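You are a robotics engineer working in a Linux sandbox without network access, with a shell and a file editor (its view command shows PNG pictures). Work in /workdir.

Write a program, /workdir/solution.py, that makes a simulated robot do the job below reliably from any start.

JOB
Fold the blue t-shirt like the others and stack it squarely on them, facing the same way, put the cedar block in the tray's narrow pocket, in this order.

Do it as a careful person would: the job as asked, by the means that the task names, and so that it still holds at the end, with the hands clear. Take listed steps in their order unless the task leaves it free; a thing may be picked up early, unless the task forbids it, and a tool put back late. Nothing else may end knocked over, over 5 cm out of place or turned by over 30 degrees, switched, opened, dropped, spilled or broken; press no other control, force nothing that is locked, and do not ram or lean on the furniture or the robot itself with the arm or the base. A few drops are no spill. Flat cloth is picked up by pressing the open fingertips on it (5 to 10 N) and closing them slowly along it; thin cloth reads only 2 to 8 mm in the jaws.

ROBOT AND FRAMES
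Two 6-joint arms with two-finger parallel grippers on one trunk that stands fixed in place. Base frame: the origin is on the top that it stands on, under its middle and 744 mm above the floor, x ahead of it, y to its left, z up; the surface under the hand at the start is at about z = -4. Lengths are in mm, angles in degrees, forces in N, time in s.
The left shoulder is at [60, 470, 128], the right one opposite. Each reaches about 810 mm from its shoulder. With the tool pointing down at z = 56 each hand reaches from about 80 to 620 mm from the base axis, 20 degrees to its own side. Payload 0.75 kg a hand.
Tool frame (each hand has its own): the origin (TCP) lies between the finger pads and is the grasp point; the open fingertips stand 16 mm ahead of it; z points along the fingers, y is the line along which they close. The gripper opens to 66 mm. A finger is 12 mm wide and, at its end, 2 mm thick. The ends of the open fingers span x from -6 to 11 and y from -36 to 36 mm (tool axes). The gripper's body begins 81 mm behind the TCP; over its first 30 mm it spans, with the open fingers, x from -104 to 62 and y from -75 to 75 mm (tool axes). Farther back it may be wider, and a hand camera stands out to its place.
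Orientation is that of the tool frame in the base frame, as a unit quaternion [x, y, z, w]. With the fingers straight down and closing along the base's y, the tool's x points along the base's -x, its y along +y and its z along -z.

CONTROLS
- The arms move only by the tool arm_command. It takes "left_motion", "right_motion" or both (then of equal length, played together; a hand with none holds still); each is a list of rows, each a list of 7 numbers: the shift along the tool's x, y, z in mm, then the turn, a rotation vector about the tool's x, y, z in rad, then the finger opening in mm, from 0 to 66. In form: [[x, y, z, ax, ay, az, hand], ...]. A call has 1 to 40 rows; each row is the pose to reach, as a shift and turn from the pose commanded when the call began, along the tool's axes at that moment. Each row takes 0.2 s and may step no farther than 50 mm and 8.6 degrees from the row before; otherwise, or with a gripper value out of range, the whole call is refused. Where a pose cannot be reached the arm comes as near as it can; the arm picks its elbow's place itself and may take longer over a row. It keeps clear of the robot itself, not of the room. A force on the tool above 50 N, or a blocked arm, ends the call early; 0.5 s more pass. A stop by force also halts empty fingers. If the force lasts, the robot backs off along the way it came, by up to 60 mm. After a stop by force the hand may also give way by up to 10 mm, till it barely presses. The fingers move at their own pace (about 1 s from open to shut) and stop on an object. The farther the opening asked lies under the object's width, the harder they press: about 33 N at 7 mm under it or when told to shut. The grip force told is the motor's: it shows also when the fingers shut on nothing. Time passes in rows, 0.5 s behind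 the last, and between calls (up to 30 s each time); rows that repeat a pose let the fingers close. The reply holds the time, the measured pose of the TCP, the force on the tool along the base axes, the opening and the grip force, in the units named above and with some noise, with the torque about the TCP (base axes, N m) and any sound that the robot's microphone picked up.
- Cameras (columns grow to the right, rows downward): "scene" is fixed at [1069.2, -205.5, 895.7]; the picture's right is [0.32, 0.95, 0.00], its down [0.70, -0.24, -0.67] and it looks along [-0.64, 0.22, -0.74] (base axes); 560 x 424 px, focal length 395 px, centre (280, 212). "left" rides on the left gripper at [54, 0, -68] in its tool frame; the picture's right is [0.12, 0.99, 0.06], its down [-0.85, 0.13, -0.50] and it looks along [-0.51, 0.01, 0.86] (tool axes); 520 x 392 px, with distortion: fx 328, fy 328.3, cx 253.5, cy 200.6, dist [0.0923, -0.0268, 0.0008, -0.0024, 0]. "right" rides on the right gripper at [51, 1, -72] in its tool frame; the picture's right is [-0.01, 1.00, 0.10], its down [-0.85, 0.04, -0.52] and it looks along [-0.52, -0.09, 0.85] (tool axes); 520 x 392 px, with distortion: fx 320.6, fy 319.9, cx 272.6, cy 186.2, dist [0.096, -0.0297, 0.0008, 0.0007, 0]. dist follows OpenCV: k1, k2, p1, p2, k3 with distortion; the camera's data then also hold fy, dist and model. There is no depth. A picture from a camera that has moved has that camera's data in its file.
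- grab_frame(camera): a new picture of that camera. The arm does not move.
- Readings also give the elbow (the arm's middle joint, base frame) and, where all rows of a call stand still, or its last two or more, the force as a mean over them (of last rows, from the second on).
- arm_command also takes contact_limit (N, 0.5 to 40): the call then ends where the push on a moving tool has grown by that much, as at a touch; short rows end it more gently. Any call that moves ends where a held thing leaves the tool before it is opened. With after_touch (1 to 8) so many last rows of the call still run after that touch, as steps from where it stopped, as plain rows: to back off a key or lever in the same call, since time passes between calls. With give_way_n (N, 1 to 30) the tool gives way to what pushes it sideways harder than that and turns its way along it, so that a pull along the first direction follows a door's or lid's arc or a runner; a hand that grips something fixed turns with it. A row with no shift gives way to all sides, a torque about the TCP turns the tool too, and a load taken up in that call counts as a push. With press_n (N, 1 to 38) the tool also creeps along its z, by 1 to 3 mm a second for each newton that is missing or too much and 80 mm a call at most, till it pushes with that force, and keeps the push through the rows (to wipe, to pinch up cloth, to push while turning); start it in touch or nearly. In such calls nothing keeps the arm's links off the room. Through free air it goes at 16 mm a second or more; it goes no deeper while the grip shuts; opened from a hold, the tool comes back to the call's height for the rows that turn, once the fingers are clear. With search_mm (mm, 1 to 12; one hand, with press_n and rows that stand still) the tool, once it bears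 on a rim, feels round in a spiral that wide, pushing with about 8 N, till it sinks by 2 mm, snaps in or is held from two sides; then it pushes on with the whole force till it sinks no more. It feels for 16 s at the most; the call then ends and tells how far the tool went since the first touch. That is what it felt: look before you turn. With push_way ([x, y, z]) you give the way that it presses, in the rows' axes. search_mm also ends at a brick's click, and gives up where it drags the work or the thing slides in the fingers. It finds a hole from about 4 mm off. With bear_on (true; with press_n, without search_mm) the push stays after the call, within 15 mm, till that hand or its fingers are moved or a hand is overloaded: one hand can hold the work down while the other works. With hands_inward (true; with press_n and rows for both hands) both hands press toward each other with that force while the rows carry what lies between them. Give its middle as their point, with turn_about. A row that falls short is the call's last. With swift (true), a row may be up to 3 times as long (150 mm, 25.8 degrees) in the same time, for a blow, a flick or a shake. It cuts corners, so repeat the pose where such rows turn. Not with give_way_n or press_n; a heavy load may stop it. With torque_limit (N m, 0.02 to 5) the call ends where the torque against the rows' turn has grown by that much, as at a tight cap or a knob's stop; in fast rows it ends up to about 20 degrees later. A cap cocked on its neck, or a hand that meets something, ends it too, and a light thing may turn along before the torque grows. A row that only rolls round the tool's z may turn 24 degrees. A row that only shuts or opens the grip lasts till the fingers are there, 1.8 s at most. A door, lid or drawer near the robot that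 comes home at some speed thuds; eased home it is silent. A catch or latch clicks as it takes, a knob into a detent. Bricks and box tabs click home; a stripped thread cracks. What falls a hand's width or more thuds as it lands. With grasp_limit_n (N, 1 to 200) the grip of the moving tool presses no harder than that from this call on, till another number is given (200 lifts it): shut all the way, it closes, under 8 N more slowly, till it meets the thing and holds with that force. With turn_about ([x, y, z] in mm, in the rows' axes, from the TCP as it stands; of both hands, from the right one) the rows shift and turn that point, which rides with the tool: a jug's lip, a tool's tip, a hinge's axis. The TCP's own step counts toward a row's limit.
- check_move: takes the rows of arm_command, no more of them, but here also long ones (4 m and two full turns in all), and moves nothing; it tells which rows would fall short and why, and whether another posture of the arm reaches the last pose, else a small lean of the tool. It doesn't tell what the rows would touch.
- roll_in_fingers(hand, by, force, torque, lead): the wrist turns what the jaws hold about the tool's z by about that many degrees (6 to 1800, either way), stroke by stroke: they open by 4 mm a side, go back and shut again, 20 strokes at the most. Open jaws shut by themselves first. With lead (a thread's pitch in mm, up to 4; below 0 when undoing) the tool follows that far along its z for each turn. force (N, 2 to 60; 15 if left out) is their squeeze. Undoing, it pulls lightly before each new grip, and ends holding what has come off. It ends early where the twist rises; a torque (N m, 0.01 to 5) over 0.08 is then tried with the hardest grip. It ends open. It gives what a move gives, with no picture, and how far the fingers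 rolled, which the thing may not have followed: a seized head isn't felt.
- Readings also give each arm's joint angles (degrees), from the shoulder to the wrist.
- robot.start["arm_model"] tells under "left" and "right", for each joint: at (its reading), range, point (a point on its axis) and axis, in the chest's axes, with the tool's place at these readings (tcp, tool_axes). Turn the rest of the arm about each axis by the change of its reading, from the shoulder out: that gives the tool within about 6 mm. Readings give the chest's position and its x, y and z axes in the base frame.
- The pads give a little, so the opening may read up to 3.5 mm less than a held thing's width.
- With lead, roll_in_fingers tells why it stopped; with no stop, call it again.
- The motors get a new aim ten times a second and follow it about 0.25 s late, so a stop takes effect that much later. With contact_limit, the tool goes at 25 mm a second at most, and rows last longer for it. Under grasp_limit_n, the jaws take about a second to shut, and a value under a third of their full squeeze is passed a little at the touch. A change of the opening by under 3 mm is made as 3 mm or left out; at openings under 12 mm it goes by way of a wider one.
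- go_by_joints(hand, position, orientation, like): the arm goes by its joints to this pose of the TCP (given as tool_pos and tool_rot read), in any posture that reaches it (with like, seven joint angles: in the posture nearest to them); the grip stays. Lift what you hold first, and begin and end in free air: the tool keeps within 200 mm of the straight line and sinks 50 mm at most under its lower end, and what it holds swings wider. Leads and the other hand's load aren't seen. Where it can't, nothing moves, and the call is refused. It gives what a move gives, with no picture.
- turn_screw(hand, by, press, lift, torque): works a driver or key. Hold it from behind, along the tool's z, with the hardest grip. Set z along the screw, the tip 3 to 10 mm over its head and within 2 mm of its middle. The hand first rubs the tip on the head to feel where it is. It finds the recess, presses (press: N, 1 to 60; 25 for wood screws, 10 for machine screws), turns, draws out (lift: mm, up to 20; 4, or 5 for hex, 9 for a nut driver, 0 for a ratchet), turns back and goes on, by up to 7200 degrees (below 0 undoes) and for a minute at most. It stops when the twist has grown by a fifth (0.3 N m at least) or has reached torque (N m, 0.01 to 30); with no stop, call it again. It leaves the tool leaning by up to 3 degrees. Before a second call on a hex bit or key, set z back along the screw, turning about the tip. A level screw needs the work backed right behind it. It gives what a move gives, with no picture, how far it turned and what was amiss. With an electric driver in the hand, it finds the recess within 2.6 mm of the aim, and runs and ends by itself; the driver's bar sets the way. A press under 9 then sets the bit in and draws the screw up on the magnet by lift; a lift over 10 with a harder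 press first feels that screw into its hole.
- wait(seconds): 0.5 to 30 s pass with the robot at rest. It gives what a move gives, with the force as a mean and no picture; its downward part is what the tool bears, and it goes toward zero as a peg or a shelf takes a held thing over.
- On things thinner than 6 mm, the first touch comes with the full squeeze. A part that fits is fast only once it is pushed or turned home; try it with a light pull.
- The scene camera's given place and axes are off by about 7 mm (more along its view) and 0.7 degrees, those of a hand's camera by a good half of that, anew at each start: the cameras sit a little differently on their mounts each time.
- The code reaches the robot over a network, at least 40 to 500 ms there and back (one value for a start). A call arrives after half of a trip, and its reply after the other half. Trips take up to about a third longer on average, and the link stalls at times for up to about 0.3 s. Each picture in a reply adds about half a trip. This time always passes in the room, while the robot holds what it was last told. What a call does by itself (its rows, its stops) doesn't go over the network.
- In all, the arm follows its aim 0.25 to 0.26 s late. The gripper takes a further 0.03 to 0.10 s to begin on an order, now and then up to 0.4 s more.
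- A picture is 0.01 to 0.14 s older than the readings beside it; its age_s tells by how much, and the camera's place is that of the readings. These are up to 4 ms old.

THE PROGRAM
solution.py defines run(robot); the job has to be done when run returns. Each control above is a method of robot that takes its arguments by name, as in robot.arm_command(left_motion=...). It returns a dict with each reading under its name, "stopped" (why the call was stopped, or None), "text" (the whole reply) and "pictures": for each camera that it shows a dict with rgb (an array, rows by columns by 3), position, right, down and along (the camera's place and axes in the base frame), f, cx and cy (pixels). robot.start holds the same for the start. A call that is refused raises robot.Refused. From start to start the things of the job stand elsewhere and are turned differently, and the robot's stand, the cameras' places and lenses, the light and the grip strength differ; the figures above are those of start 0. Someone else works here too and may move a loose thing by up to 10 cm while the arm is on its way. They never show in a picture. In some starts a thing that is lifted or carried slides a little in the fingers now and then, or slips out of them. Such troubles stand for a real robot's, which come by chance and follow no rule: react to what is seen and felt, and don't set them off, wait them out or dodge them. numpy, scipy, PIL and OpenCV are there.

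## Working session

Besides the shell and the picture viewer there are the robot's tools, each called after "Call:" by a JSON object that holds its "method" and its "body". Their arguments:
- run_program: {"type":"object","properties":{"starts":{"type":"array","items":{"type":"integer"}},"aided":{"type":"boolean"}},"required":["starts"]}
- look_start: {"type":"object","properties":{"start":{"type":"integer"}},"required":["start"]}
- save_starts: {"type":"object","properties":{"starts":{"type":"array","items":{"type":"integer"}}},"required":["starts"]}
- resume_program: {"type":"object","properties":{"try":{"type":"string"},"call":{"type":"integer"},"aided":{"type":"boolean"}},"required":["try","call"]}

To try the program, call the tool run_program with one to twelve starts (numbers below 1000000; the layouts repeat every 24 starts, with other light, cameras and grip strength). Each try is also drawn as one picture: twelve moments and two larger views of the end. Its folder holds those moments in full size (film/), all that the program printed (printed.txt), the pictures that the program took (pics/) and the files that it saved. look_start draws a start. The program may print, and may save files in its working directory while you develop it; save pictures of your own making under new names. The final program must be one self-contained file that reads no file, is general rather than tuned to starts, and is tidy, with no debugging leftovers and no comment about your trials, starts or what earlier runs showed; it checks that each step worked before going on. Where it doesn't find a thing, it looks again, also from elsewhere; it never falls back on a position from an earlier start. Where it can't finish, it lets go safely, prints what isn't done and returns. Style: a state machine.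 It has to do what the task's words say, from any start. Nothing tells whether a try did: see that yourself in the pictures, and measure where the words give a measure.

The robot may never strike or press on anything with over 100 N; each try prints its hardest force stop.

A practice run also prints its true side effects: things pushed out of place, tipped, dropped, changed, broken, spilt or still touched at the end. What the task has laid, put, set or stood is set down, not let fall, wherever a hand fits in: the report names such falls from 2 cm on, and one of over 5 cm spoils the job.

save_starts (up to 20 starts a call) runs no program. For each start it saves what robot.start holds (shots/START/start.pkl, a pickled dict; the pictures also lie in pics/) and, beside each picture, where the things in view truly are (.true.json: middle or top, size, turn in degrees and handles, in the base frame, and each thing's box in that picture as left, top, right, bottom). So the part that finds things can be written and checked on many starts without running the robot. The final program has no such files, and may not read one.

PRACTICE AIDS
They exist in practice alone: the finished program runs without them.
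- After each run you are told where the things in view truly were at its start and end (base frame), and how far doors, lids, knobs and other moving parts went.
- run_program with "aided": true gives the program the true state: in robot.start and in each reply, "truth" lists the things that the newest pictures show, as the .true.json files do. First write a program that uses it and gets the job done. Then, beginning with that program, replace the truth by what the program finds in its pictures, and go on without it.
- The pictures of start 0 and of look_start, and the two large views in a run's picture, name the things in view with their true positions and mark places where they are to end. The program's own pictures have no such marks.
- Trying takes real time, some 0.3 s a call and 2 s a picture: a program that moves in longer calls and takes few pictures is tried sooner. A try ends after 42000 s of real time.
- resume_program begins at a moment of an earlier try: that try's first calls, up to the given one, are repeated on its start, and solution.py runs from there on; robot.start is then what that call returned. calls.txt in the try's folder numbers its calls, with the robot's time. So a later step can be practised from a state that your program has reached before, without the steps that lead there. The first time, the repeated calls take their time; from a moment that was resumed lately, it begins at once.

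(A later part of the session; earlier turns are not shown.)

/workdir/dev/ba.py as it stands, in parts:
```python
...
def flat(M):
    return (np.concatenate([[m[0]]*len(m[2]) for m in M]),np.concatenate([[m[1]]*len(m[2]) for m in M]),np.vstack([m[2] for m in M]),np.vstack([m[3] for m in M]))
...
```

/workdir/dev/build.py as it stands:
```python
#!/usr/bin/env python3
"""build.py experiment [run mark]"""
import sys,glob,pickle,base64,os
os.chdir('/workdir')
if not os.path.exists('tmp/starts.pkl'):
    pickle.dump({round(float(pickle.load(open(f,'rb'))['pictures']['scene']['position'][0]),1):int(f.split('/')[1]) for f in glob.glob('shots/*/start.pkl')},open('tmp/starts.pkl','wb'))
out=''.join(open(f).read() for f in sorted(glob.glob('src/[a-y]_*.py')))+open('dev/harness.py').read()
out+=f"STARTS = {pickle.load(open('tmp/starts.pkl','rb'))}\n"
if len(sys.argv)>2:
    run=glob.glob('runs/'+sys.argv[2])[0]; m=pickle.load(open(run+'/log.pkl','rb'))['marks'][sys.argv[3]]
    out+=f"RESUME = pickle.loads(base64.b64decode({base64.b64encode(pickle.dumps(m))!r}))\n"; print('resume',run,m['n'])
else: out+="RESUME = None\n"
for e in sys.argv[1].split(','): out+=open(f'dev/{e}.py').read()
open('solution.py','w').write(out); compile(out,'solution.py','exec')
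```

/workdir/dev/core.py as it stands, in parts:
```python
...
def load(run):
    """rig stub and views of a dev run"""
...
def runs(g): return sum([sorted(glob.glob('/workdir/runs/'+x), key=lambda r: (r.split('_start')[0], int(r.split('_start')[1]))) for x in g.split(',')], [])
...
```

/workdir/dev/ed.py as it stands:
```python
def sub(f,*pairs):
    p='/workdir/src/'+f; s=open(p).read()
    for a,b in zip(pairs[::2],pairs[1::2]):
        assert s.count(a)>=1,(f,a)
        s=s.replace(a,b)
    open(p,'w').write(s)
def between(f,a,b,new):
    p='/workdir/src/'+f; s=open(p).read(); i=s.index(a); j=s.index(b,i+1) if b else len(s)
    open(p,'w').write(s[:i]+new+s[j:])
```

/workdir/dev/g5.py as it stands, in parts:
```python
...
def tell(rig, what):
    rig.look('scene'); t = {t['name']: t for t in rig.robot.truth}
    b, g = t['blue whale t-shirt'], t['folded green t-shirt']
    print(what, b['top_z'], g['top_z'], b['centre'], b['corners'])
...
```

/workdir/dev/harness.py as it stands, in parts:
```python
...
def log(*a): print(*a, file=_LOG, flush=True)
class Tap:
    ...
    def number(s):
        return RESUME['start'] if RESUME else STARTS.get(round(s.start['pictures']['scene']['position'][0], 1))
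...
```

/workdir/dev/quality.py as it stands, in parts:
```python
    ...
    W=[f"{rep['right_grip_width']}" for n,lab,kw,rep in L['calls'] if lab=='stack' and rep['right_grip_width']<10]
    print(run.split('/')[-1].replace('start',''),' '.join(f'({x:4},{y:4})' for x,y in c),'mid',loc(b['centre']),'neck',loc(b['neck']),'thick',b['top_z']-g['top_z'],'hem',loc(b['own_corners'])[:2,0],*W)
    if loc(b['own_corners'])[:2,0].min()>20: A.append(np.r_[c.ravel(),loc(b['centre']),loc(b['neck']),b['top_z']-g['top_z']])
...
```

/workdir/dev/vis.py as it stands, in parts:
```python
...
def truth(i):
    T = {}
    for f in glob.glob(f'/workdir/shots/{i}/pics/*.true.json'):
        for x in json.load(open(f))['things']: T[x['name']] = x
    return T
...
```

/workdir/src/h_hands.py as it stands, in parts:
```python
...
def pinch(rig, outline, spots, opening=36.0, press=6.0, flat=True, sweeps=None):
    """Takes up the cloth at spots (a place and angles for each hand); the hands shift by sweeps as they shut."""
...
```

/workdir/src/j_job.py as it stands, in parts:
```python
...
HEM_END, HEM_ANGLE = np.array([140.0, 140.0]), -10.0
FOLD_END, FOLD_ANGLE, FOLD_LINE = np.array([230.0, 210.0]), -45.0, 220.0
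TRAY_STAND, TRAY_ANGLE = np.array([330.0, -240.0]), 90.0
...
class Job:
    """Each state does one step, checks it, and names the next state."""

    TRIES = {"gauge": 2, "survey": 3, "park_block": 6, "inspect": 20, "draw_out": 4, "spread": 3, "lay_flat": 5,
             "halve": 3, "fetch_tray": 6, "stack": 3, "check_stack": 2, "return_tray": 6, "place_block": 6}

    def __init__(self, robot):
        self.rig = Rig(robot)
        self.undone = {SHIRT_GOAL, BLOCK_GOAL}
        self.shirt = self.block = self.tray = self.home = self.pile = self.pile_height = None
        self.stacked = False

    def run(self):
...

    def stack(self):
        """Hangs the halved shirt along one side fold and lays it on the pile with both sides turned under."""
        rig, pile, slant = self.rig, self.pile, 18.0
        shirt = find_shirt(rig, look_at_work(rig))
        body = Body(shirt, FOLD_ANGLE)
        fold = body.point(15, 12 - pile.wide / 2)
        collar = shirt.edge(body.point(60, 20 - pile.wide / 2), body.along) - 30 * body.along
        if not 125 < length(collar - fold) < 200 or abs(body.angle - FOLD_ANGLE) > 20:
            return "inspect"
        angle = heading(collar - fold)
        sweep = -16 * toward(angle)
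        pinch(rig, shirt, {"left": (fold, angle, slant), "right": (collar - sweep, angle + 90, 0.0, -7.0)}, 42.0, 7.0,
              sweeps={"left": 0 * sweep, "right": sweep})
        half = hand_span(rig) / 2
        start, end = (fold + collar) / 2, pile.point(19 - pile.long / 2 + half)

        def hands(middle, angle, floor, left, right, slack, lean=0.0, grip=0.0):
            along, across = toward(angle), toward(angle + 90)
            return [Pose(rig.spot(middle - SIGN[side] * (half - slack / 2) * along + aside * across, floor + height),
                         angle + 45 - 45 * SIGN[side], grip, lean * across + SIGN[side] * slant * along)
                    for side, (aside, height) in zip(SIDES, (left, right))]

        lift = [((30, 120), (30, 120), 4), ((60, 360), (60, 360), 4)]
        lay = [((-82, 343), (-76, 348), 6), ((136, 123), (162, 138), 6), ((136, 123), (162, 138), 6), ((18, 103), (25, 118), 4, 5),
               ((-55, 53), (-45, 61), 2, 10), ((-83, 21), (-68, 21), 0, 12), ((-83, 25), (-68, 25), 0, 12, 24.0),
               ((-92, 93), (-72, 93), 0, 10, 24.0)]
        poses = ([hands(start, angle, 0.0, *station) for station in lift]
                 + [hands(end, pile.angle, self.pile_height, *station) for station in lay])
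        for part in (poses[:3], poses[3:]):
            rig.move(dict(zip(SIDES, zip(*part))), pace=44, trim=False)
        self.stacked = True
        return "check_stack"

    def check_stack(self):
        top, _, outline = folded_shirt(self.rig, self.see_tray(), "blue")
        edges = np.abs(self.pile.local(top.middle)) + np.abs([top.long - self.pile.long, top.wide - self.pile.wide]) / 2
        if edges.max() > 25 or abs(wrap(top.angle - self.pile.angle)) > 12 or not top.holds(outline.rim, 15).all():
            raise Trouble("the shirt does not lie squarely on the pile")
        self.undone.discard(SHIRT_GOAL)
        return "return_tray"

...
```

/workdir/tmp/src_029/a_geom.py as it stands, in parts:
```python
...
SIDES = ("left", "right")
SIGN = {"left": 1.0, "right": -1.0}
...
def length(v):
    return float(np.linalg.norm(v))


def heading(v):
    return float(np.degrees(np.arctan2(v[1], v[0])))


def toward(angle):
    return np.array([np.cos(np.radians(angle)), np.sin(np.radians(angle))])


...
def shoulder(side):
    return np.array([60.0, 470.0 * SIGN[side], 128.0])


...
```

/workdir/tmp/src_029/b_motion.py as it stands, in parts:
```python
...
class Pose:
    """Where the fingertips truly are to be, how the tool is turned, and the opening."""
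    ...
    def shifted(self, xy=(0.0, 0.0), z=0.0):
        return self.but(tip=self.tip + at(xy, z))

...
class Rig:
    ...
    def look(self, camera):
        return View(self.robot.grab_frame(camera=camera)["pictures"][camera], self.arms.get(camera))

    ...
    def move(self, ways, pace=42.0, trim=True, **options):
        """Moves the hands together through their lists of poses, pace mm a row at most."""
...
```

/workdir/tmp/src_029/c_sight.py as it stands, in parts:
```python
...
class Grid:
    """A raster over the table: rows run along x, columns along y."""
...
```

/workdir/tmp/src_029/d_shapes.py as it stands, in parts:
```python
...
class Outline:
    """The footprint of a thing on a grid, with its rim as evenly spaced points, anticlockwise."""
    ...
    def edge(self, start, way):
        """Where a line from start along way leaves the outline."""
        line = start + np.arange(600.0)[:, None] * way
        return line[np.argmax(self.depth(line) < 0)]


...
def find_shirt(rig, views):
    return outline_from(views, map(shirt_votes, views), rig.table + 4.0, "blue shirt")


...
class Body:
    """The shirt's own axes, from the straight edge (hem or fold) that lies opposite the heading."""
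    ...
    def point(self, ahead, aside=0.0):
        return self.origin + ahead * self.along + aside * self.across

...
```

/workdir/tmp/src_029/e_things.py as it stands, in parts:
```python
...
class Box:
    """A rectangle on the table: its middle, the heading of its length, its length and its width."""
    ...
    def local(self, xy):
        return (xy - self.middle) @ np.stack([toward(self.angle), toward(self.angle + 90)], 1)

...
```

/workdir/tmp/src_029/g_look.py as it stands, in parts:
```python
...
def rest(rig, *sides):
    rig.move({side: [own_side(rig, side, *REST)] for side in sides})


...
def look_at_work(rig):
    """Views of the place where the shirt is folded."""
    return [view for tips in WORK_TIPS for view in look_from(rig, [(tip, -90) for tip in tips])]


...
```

View /workdir/tmp/v.png

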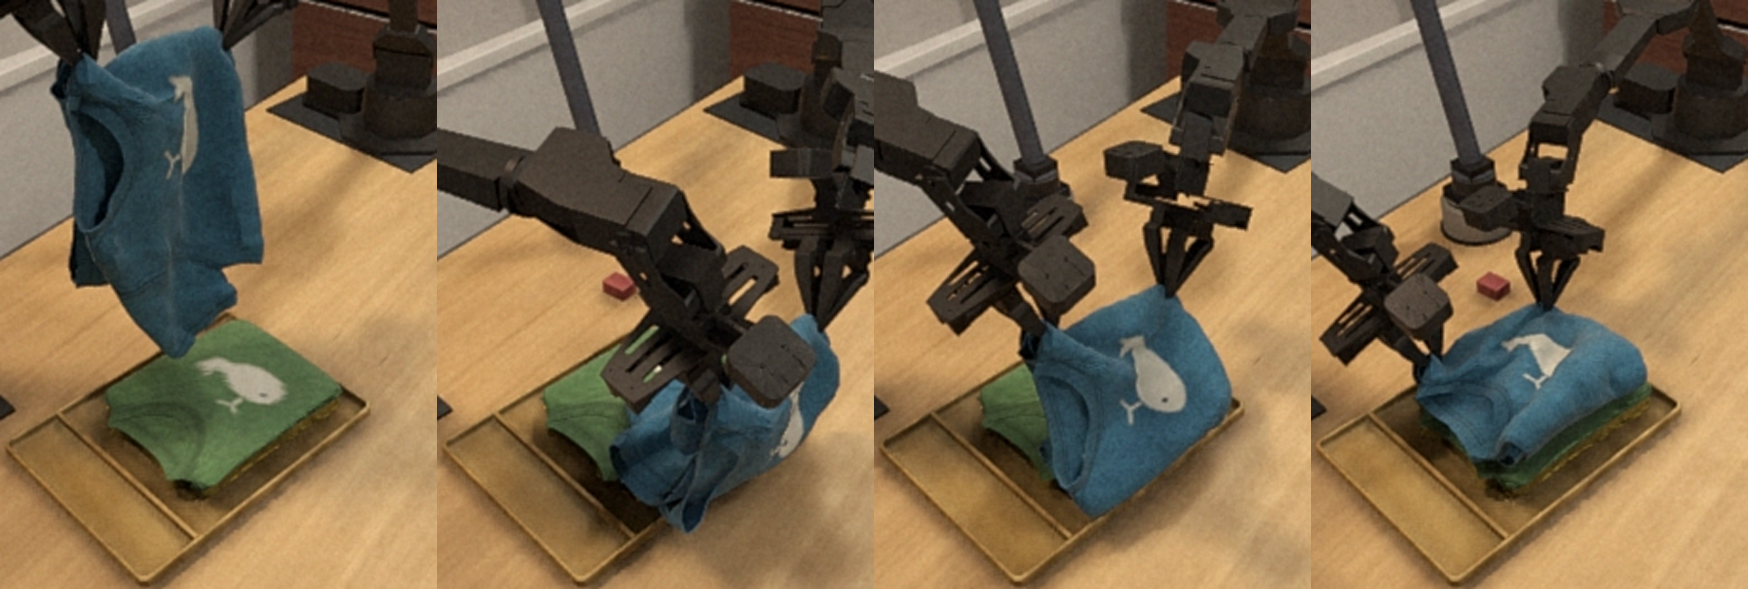

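```bash
cd /workdir && cat dev/core.py | head -50; cat > dev/hems.py <<'E'
from core import *
for run in runs(sys.argv[1]):
    rig,V,L=load(run); M=L['marks']
    if 'halve' not in M: continue
    n=M['halve']['n']
    def ol(m):
        v=m['extra']['shirt']; return Outline(Grid(v[0], v[0]+(np.array(v[3])-.5)*v[1], v[1]), np.unpackbits(v[2])[:np.prod(v[3])].reshape(v[3]) > 0)
    b0=Body(ol(M['halve']),0)
    t0=[v.truth['blue whale t-shirt'] for v in V if v.n<=n and v.truth and 'blue whale t-shirt' in v.truth][-1]
    W=[v for v in V if v.n>n and v.state=='inspect'][:6]
    if len(W)<4: continue
    W=[v for v in W if v.label==W[0].label]
    o=find_shirt(rig,W); b=Body(o,-45); t=[v.truth['blue whale t-shirt'] for v in W if 'blue whale t-shirt' in v.truth][-1]
    loc=lambda b,p:np.round((np.array(p)[...,:2]-b.origin)@np.c_[b.along,b.across]).astype(int).tolist()
    P=M['halve']['extra']['pile']
    print(run.split('/')[-1],f"pile {P['long']:.0f}x{P['wide']:.0f} L{b0.long:.0f} neck",loc(b0,t0['neck']),'hem',loc(b0,t0['own_corners'])[:2],f'| l{b.long:.0f} neck',loc(b,t['neck']),'hem',loc(b,t['own_corners'])[:2],'edge',loc(b,o.edge(b.point(60,-70),b.along))[0])
E
python3 dev/hems.py '028_*'
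```

```text
import glob
for f in sorted(glob.glob('/workdir/src/[a-y]_*.py')): exec(compile(open(f).read(), f, 'exec'))
import pickle, types, os, sys
sys.path.insert(0, '/workdir/dev'); import vis
np.set_printoptions(precision=1, suppress=True, linewidth=190)
def load(run):
    """rig stub and views of a dev run"""
    L = pickle.load(open(run+'/log.pkl', 'rb')); arms = {}
    for h in SIDES:
        a = arms[h] = Arm.__new__(Arm); a.side = h; a.hidden = False
        for m in L['marks'].values(): a.hidden = m['arms'][h].get('hidden', False); a.wood = m['arms'][h].get('wood')
        if a.wood is None and L['views']: a.wood = np.median([tint(v['picture']['rgb'])[0][20:130,160:360] for v in L['views'] if v['camera'] == h and v['label'] == 'gauge'],axis=(0,1,2))
        G = [v['picture']['rgb'].max(2) for v in L['views'] if v['camera'] == h and v['label'] == 'gauge']
        if G and a.hidden is False: b = blur(np.percentile(G, 80, axis=0), 1.0); a.hidden = grown(b < .5*np.percentile(b, 80), 5)
    V = []
    for v in L['views']:
        a = arms.get(v['camera'])
        if a: vars(a).update(v['arm'])
        w = View(v['picture'], a); w.label, w.n, w.camera, w.truth = v['label'], v['n'], v['camera'], {t['name']: t for t in v['truth'] or []}; V.append(w)
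        w.state = w.label; w.label = ([k for k, m in L['marks'].items() if m['n'] < w.n] or [w.label])[-1]
    rig = Rig.__new__(Rig); rig.arms = arms; rig.left, rig.right = arms.values(); rig.table = L['views'][-1]['table'] if V else 0
    return rig, V, L
def runs(g): return sum([sorted(glob.glob('/workdir/runs/'+x), key=lambda r: (r.split('_start')[0], int(r.split('_start')[1]))) for x in g.split(',')], [])
def mosaic(views, grid, z):
    acc = 0; W = 1e-6
    for v in views:
        w = ndimage.distance_transform_edt(np.pad(~(v.arm.hidden if v.arm else np.zeros(v.rgb.shape[:2], bool)), 1))[1:-1, 1:-1]
        im, w = v.from_above(grid, z, v.rgb*190/np.percentile(v.rgb, 92), np.minimum(w, 15))
        w = w/((grid.xy-v.position[:2])**2).sum(2).clip(1e4)**3*1e18; acc = acc+im*w[..., None]; W = W+w
    return np.ascontiguousarray(np.clip(acc/W[..., None], 0, 255).astype(np.uint8)[..., ::-1])
def px(grid, p): return np.round(grid.index(np.asarray(p)[..., :2])[..., ::-1]).astype(np.int32)
def dot(im, grid, p, c=(0, 0, 255), r=3): cv2.circle(im, tuple(map(int, px(grid, p))), r, c, -1)
def line(im, grid, P, c=(0, 255, 255), closed=True): cv2.polylines(im, [px(grid, P)], closed, c)
def text(im, t, row=0): cv2.putText(im, str(t), (4, 16+16*row), 0, 0.5, (0, 0, 0), 3); cv2.putText(im, str(t), (4, 16+16*row), 0, 0.5, (0, 255, 255), 1)
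def show(ims, n, f='v'): cv2.imwrite(f'/workdir/tmp/{f}.png', vis.grid(ims, n))
028_start0 pile 212x180 L434 neck [419, 14] hem [[15, 146], [11, -154]] | l220 neck [211, 2] hem [[205, 161], [200, -144]] edge 210
028_start1 pile 214x178 L436 neck [425, 0] hem [[10, 147], [12, -149]] | l229 neck [220, -5] hem [[199, 159], [199, -149]] edge 207
028_start2 pile 214x177 L421 neck [406, -9] hem [[20, 140], [15, -149]] | l222 neck [227, 0] hem [[213, 148], [194, -150]] edge 206
028_start3 pile 212x178 L429 neck [409, -2] hem [[1, 133], [-8, -143]] | l218 neck [199, 3] hem [[187, 148], [203, -149]] edge 212
028_start5 pile 212x178 L422 neck [403, 5] hem [[1, 138], [6, -144]] | l218 neck [208, 3] hem [[193, 154], [188, -145]] edge 203
028_start6 pile 214x177 L430 neck [410, -12] hem [[15, 129], [13, -146]] | l222 neck [214, -2] hem [[204, 146], [189, -143]] edge 203
028_start7 pile 212x176 L432 neck [419, -3] hem [[11, 136], [8, -151]] | l226 neck [216, -7] hem [[202, 152], [174, -146]] edge 204
028_start8 pile 213x178 L423 neck [397, -11] hem [[2, 134], [2, -147]] | l220 neck [210, -10] hem [[206, 146], [185, -163]] edge 210
028_start10 pile 213x179 L447 neck [427, 5] hem [[6, 132], [20, -144]] | l230 neck [226, 0] hem [[195, 157], [198, -158]] edge 218
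028_start11 pile 213x178 L425 neck [395, 18] hem [[9, 140], [9, -148]] | l228 neck [215, -4] hem [[198, 150], [191, -152]] edge 207
028_start21 pile 214x177 L420 neck [406, -2] hem [[10, 146], [7, -155]] | l223 neck [213, 5] hem [[202, 160], [197, -152]] edge 208
028_start23 pile 213x178 L430 neck [400, 14] hem [[2, 120], [13, -142]] | l228 neck [213, -22] hem [[197, 133], [173, -163]] edge 212
```

```bash
cd /workdir && cat src/e_things.py src/g_look.py; python3 - <<'E'
import sys; sys.path.insert(0,'/workdir/dev')
from core import *
A=[]
for run in runs('028_*'):
    L=pickle.load(open(run+'/log.pkl','rb')); m=L['marks']['park_block']; P=Box(**m['extra']['pile'])
    g=[t for v in L['views'] if v['n']<=m['n'] for t in v['truth'] or [] if 'green' in t['name']][-1]
    c=P.local(np.array(g['corners'])[:,:2]); c=c[np.argsort(np.arctan2(c[:,1],c[:,0]))]
    A.append(np.r_[c.ravel(),P.local(np.array(g['centre'][:2])),g['top_z']-m['table']-m['extra']['pile_height']])
print(np.array(A).round(0)); print(np.mean(A,0))
E
```

```text
# ---------------------------------------------------------------- the block, the pile and the tray

TRAY_LONG, TRAY_WIDE, TRAY_HIGH, TRAY_FLOOR = 316.0, 235.0, 15.0, 5.0
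POCKET_SHARE = 0.198


@dataclass(frozen=True)
class Box:
    """A rectangle on the table: its middle, the heading of its length, its length and its width."""
    middle: np.ndarray
    angle: float
    long: float
    wide: float

    def point(self, ahead, aside=0.0):
        return self.middle + np.multiply.outer(ahead, toward(self.angle)) + np.multiply.outer(aside, toward(self.angle + 90))

    def local(self, xy):
        return (xy - self.middle) @ np.stack([toward(self.angle), toward(self.angle + 90)], 1)

    def holds(self, xy, margin=0.0):
        return np.all(np.abs(self.local(xy)) < [self.long / 2 + margin, self.wide / 2 + margin], axis=-1)

    def corners(self):
        return self.point(np.array([1, 1, -1, -1]) * self.long / 2, np.array([1, -1, -1, 1]) * self.wide / 2)


def box_round(points):
    middle, (a, b), angle = cv2.minAreaRect(points.astype(np.float32))
    return Box(np.array(middle), angle + 90 * (b > a), max(a, b), min(a, b))


def block_shapes(view, grid, z, ground):
    """Each block-sized rectangle at height z that is redder than the ground, with how clearly it stands out."""
    colour, bright = tint(view.rgb)
    clear = ~view.arm.hidden & (bright > 0.2 * np.percentile(bright, 85))
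    contrast = np.linalg.norm(colour - ground, axis=2)
    red = (clear * np.minimum(contrast, 2.5 * (colour - ground)[..., 0])).clip(0.0)
    foot, bare = view.from_above(grid, z + 2.0, red, clear & (contrast < 0.16))
    top, seen = view.from_above(grid, z + 21.0, red, ~view.arm.hidden)
    red = np.minimum(foot, top)
    for level in (0.1, 0.13, 0.16, 0.2, 0.25, 0.32):
        labels, _ = ndimage.label(grown(shrunk(red > level, 4 / grid.cell), 4 / grid.cell))
        areas = np.bincount(labels.ravel()) * grid.cell**2
        for label in np.flatnonzero((areas > 400) & (areas < 2000)):
            part = labels == label
            box, halo = box_round(grid.xy[part]), grown(part, 8 / grid.cell)
            if (box.long < 54 and box.wide > 16 and seen[halo].min() > 0.5
                    and bare[grown(part, 30 / grid.cell) & ~halo].mean() > 0.25):
                step = 1 - red[halo & ~part].mean() / np.percentile(top[part], 25)
                filled = areas[label] / (box.long + grid.cell) / (box.wide + grid.cell)
                yield step * filled * np.exp(-np.log(areas[label] / 1100)**2 / 2), box


def clearest_block(shapes, least):
    score, box = max(shapes, key=lambda shape: shape[0], default=(0.0, None))
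    if score < least:
        raise Trouble("the cedar block is not in sight")
    return box


def find_block(rig, views):
    """The block anywhere on the table; the more views show nothing better, the fainter it may be."""
    grid = Grid((-100, -750), (750, 750), 2.0)
    shapes = (shape for view in views for shape in block_shapes(view, grid, rig.table, view.arm.wood))
    return clearest_block(shapes, 0.66 - 0.026 * len(views))


def block_near(rig, view, xy):
    return clearest_block(block_shapes(view, Grid(xy - 150, xy + 150, 1.0), rig.table, view.arm.wood), 0.3)


def block_in(rig, view, pocket):
    grid, z = Grid(pocket.middle - 140, pocket.middle + 140, 1.0), rig.table + TRAY_FLOOR
    colour, seen = view.from_above(grid, z, tint(view.rgb)[0], ~view.arm.hidden)
    floor = np.median(colour[pocket.holds(grid.xy) & (seen > 0.99)], axis=0)
    return clearest_block(block_shapes(view, grid, z, floor), 0.3)


def crowding(rig, view, block, angle, size):
    """How much of the fingers' room is taken by other things when they close on the block along angle."""
    colour = tint(view.rgb)[0] - view.arm.wood
    taken = (np.linalg.norm(colour, axis=2) > 0.2) & (colour[..., 0] < 0.03) & ~view.arm.hidden
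    grid = Grid(block.middle - 50, block.middle + 50, 1.0)
    return view.from_above(grid, rig.table + 12.0, taken)[0][Box(block.middle, angle, size + 30, 18).holds(grid.xy)].mean()


def top_height(rig, views, outline):
    """The height over the table at which all views of a folded shirt's print agree."""
    grid, heights, agreement = Grid(outline.middle - 110, outline.middle + 110, 2.0), np.arange(10.0, 100.0, 2.0), []
    inside = outline.depth(grid.xy) > 15
    for height in heights:
        details = []
        for view in views:
            grey, seen = view.from_above(grid, rig.table + height, np.log(view.rgb.mean(2) + 6.0), ~view.arm.hidden)
            details.append((blur(grey, 1) - blur(grey, 3)) * shrunk(seen > 0.99, 7) * inside)
        agreement.append((np.sum(details, 0)**2).sum() / (np.square(details).sum() + 1e-9))
    return heights[np.argmax(agreement)]


def print_place(rig, views, outline, height):
    """The middle of the white print within an outline, or None where no print shows."""
    inside, white = outline.depths > 8, False
    for view in views:
        pale, seen = view.from_above(outline.grid, rig.table + height, blur(view.rgb.min(2), 1), ~view.arm.hidden)
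        seen = inside & (seen > 0.99)
        if seen.sum() > 0.5 * inside.sum():
            white = white | (seen & (pale > 1.7 * np.median(pale[seen])))
    if np.sum(white) * outline.grid.cell**2 < 1200:
        return None
    return outline.grid.xy[largest_part(white)].mean(0)


def dye_outline(rig, views, dye, height=45.0):
    votes = [(2.0 * dyed(view, dye) - 1) * ~view.arm.hidden for view in views]
    return outline_from(views, votes, rig.table + height, f"{dye} shirt")


def folded_shirt(rig, views, dye):
    """The top shirt of the pile: a box that heads from its fold to its collar, its height and its outline."""
    height = top_height(rig, views, dye_outline(rig, views, dye))
    outline = dye_outline(rig, views, dye, height - 6.0)
    place = print_place(rig, views, outline, height)
    if place is None:
        raise Trouble(f"the {dye} shirt does not show its front")
    steps = (np.roll(outline.rim, 25, 0) - outline.rim) @ [1, 1j]
    angle = wrap(np.angle((steps**4).sum(), deg=True) / 4, heading(outline.middle - place), 90)
    box = Box(outline.middle, angle, 0.0, 0.0)
    low, high = np.percentile(box.local(outline.rim), [4, 96], axis=0)
    return Box(box.point(*(low + high) / 2), angle, *(high - low)), height, outline


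def wall_relief(rig, views, grid):
    """Local brightness at the height of the tray's walls; not a number on cloth and where nothing was seen."""
    total = count = 0.0
    for view in views:
        free = ~(view.arm.hidden | dyed(view, "green") | dyed(view, "blue"))
        grey, seen = view.from_above(grid, rig.table + TRAY_HIGH, np.log(view.rgb.mean(2) + 6.0), free)
        seen = shrunk(seen > 0.99, 3)
        total, count = total + (blur(grey, 1) - blur(grey * seen, 12) / (blur(seen, 12) + 1e-6)) * seen, count + seen
    return total / np.where(count, count, np.nan)


def fit_tray(rig, views, guess, turns, shift, scales):
    """How many walls were seen, and their middle lines as a box that heads from the pocket to the pile."""
    grid = Grid(guess.middle - 290, guess.middle + 290, 1.0)
    relief = wall_relief(rig, views, grid)
    steps, shifts, fits = np.arange(-250.0, 251.0), np.arange(-shift, shift + 1.0), []

    def ridges(angle, reach):
        """Along a line: how much darker it is just before (1), just after (-1), and on both sides (0)."""
        cuts = grid.sample(relief, replace(guess, angle=angle).point(*np.meshgrid(steps, np.linspace(-reach, reach, 60))))
        flanks = {way: np.tanh(np.nan_to_num(cuts - np.roll(cuts, 5 * way, 1)) / 0.1).mean(0) for way in (1, -1)}
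        return {**flanks, 0: np.minimum(*flanks.values()).clip(0.0)}

    def best(flanks, walls):
        score = sum(np.interp(shifts + wall, steps, (flanks[way] + flanks[0]) / 2) for way, wall in walls.items())
        score -= 0.002 * np.abs(shifts)
        return score.max(), shifts[score.argmax()]

    for angle in guess.angle + turns:
        lengthwise, crosswise = ridges(angle, 100), ridges(angle + 90, 150)
        for scale in scales:
            box = Box(guess.middle, angle, guess.long * scale, guess.wide * scale)
            ends, ahead = best(lengthwise, {-1: -box.long / 2, 0: (POCKET_SHARE - 0.5) * box.long, 1: box.long / 2})
            sides, aside = best(crosswise, {-1: -box.wide / 2, 1: box.wide / 2})
            fits.append((ends + sides, replace(box, middle=box.point(ahead, aside))))
    return max(fits, key=lambda fit: fit[0])


def find_tray(rig, views, pile):
    guess = Box(pile.point(30), wrap(pile.angle + 180), TRAY_LONG, TRAY_WIDE)
    walls, tray = fit_tray(rig, views, guess, np.arange(-15, 16), 45, np.arange(0.88, 1.12, 0.01))
    if walls < 1.4:
        raise Trouble("the tray's walls are not in sight")
    return tray


def pocket_of(tray):
    wide = POCKET_SHARE * tray.long
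    return Box(tray.point((wide - tray.long) / 2), tray.angle + 90, tray.wide, wide)


# ---------------------------------------------------------------- looking

WIDE = 66.0
REST = (330, 440, 260), -20
GAUGE_POSES = [((330, 200, 260), -90), ((220, 80, 150), -120), ((260, -60, 200), -70), ((300, 30, 140), -55, (20, 10)),
               ((400, 20, 140), -30), ((220, 200, 200), -20, (20, -25)), ((330, 60, 250), 20, (-15, 0)),
               ((420, 230, 200), 30, (-25, -25)), ((240, 100, 160), 60, (15, -10)), ((380, 120, 150), 95, (0, -25))]
SEARCH_POSES = [((250, 400, 350), 0), ((300, 200, 340), 90), ((230, 300, 350), -90), ((200, 200, 260), 60),
                ((430, 300, 340), -90), ((430, 400, 350), 0, (15, 0)), ((380, 420, 350), 90)]
WORK_TIPS = [((200, 360, 290), (200, 60, 290)), ((400, 240, 290), (200, 180, 290)), ((460, 360, 290), (400, 180, 290))]


def own_side(rig, side, tip, yaw, lean=(0.0, 0.0)):
    """An open hand's pose, given for the left hand and mirrored for the right."""
    mirror = np.array([1.0, SIGN[side]])
    return Pose(rig.spot(mirror * tip[:2], tip[2]), yaw * SIGN[side], WIDE, mirror * lean)


def outward(side, xy):
    return heading(xy - shoulder(side)[:2])


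def rest(rig, *sides):
    rig.move({side: [own_side(rig, side, *REST)] for side in sides})


def search(rig, find, *what):
    """Looks over the table from more and more places, till find succeeds."""
    views = []
    for pose in SEARCH_POSES:
        views += look_from(rig, [pose, pose])
        with suppress(Trouble):
            return find(rig, views, *what)
    return find(rig, views, *what)


def look_from(rig, poses):
    rig.move({side: [own_side(rig, side, *pose)] for side, pose in zip(SIDES, poses)})
    return [rig.look(side) for side in SIDES]


def look_at_work(rig):
    """Views of the place where the shirt is folded."""
    return [view for tips in WORK_TIPS for view in look_from(rig, [(tip, -90) for tip in tips])]


def look_at(rig, side, middle, height, yaw):
    rig.move({side: [Pose(rig.spot(middle - 0.42 * (height - 60) * toward(yaw), height), yaw, WIDE)]})
    return rig.look(side)


def look_at_tray(rig, middle, angle):
    """Views of a tray that heads along angle, from three sides."""
    yaws = (-80, 0, 90) if angle < 60 else (-45, 20, 90, 140)
    return [look_at(rig, "right", middle, 300, yaw) for yaw in yaws]


[[-108.  -72.   92.  -95.   93.   91. -110.   67.    5.   -1.    2.]
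 [-110.  -66.   92.  -91.   95.   95. -108.   74.    5.    3.    4.]
 [-111.  -60.   91.  -88.   96.   98. -108.   80.    4.    8.    6.]
 [-105.  -74.   97.  -96.   97.   90. -105.   66.    8.   -3.    4.]
 [-110.  -78.   93.  -97.   91.   89. -111.   62.    3.   -5.    4.]
 [-108.  -66.   94.  -92.   99.   93. -105.   74.    8.    3.    6.]
 [-107.  -63.   95.  -91.  101.   96. -103.   76.    9.    5.    5.]
 [-106.  -64.   96.  -90.  100.   96. -104.   75.    9.    5.    8.]
 [-114.  -71.   89.  -95.   90.   91. -113.   68.    1.   -1.    7.]
 [-114.  -73.   89.  -95.   90.   91. -113.   67.    1.   -2.    2.]
 [-110.  -66.   93.  -91.   95.   96. -108.   72.    5.    4.    5.]
 [-101.  -75.  101. -100.  104.   86.  -99.   64.   14.   -6.    6.]]
[-108.7  -69.    93.4  -93.4   95.8   92.7 -107.2   70.3    6.1    0.9    5. ]
```

```bash
cd /workdir/dev && python3 - <<'E'
from ed import *
between('j_job.py','    def stack(self):','    def check_stack','''    def stack(self):
        """Hangs the halved shirt along one side fold and lays it on the pile with both sides turned under."""
        rig, pile, slant = self.rig, self.pile, 18.0
        shirt = find_shirt(rig, look_at_work(rig))
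        body = Body(shirt, FOLD_ANGLE)
        fold = body.point(15, 12 - pile.wide / 2)
        edge = shirt.edge(body.point(60, EDGE_ASIDE - pile.wide / 2), body.along)
        if not 160 < length(edge - fold) < 225 or abs(body.angle - FOLD_ANGLE) > 20:
            return "inspect"
        # The right hand's outer finger starts on the bare table, so that it gathers the hem as well as the shoulder.
        inward = toward(body.angle + EDGE_TURN + 90)
        pinch(rig, shirt, {"left": (fold, body.angle, slant), "right": (edge + 11 * inward, body.angle + EDGE_TURN, 0.0, -7.0)},
              38.0, 7.0, sweeps={"left": 0 * inward, "right": 15 * inward})
        start, reach = (rig.left.tip + rig.right.tip)[:2] / 2, (rig.right.tip - rig.left.tip)[:2]
        half = length(reach) / 2 + 1
        end = pile.point(12 - pile.long / 2 + half)

        def hands(middle, angle, floor, left, right, lean=0.0, grip=0.0):
            along, across = toward(angle), toward(angle + 90)
            return [Pose(rig.spot(middle - SIGN[side] * half * along + aside * across, floor + height),
                         angle + turned, grip, lean * across + SIGN[side] * slant * along)
                    for side, turned, (aside, height) in zip(SIDES, (0, CARRY_TURN), (left, right))]

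        lift = [((30, 120), (30, 120)), ((60, 360), (60, 360))]
        lay = [((-88, 343), (-92, 343)), ((130, 123), (146, 130)), ((130, 123), (146, 130)), ((18, 103), (25, 114), 5),
               ((-55, 53), (-45, 59), 10), ((-83, 21), (-66, 21), 12), ((-83, 25), (-66, 25), 12, 24.0),
               ((-92, 93), (-70, 93), 10, 24.0)]
        poses = ([hands(start, heading(reach), 0.0, *station) for station in lift]
                 + [hands(end, pile.angle, self.pile_height, *station) for station in lay])
        for part in (poses[:3], poses[3:]):
            rig.move(dict(zip(SIDES, zip(*part))), pace=44, trim=False)
        self.stacked = True
        return "smooth"

    def smooth(self):
        """Pats both side folds flat."""
        rig, pile = self.rig, self.pile
        rest(rig, "left")
        pats = [Pose(rig.spot(pile.point(*spot), self.pile_height + 8), pile.angle + 90, 56.0)
                for spot in ((55, 55), (-50, 55), (-50, -55), (55, -55))]
        rig.move({"right": [pat.shifted(z=z) for pat in pats for z in (65, 0, 0, 65)]}, pace=28, trim=False)
        return "check_stack"

''')
sub('j_job.py','-45.0, 220.0','-45.0, 224.0\nEDGE_TURN, CARRY_TURN, EDGE_ASIDE = 90, 90, 20','"stack": 3, "check_stack": 2, "return_tray": 6, "place_block": 6}','"stack": 3, "smooth": 3, "check_stack": 2, "return_tray": 6,\n             "place_block": 6}')
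E
cat > g6.py <<'E'
_survey = Job.survey
def survey(self):
    global EDGE_TURN, CARRY_TURN, EDGE_ASIDE
    if self.rig.robot.number() % 2: EDGE_TURN, CARRY_TURN, EDGE_ASIDE = 55, 35, 3
    return _survey(self)
Job.survey = survey
_smooth = Job.smooth
def smooth(self):
    self.rig.look('scene'); r = _smooth(self); self.rig.look('scene'); return r
Job.smooth = smooth
E
cd .. && python3 dev/fake.py 4 | tail -5; python3 dev/build.py g6,probe; ls shots
```

```text
limit right [  2.  69.  11.  -8.  97. 110.] [1133. -462.  111.]
limit right [  0.  66.  11.  -1. 104. 178.] [1397. -473.  229.]
limit right [   0.   66.   11.   -1.  104. -175.] [1402. -468.  229.]
limit right [  1.  66.  11.  -1. 104. 178.] [1407. -459.  238.]
Not done: the blue shirt is not folded squarely on the pile; the cedar block is not in the tray's narrow pocket; the tray is not back in its place
0
1
10
11
12
13
14
15
16
17
18
19
2
20
21
22
23
3
4
5
6
7
8
9
```

```bash
cd /workdir && cat dev/fake.py; python3 dev/fake.py 4 | head -30; python3 dev/build.py g6,probe
```

```text
"""dry run of solution.py against an ideal arm"""
import sys,pickle,os,numpy as np
from scipy.spatial.transform import Rotation as Rot
os.makedirs('/workdir/tmp/dry',exist_ok=True); os.chdir('/workdir/tmp/dry')
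sys.path.insert(0,'/workdir'); import solution as S
class Fake:
    class Refused(Exception): pass
    def __init__(s,n):
        sys.path.insert(0,'/workdir/dev'); import vis
        s.start=pickle.load(open(f'/workdir/shots/{n}/start.pkl','rb')); s.start['truth']=list(vis.truth(n).values()); s.cur=dict(s.start)
    def grab_frame(s,camera): return s.start
    def check_move(s,**k): return dict(text='ok')
    def go_by_joints(s,hand,position,orientation,like):
        s.cur[hand+'_tool_pos']=position; s.cur[hand+'_tool_rot']=orientation; return dict(s.cur)
    def arm_command(s,**kw):
        for h in('left','right'):
            rows=kw.get(h+'_motion')
            if not rows: continue
            p=np.array(s.cur[h+'_tool_pos']); R=Rot.from_quat(s.cur[h+'_tool_rot']); prev=np.zeros(7)
            for r in np.array(rows):
                assert np.linalg.norm(r[:3]-prev[:3])<=50 and np.degrees((Rot.from_rotvec(prev[3:6]).inv()*Rot.from_rotvec(r[3:6])).magnitude())<=8.6; prev=r
                q=S.joints_of(h,p+R.apply(r[:3]),(R*Rot.from_rotvec(r[3:6])).as_matrix())
                if abs(q[5])>172 or abs(q[3])>100 or q[4]<10 or q[1]>69: print('limit',h,np.round(q),np.round(p+R.apply(r[:3])))
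            s.cur[h+'_tool_pos']=p+R.apply(r[:3]); s.cur[h+'_tool_rot']=(R*Rot.from_rotvec(r[3:6])).as_quat(); s.cur[h+'_grip_width']=max(r[6],Fake.least); n=len(rows)
        s.cur['time']=round(s.cur['time']+.5+.2*n,1)
        return dict(s.cur)
S.calibrate=lambda *a:0
if os.path.exists("/workdir/tmp/mock.py"): exec(open("/workdir/tmp/mock.py").read())
for n in sys.argv[1:]: print(n); S.run(Fake(int(n)))
4
  bow 20 80  bow 20 100Done.
```

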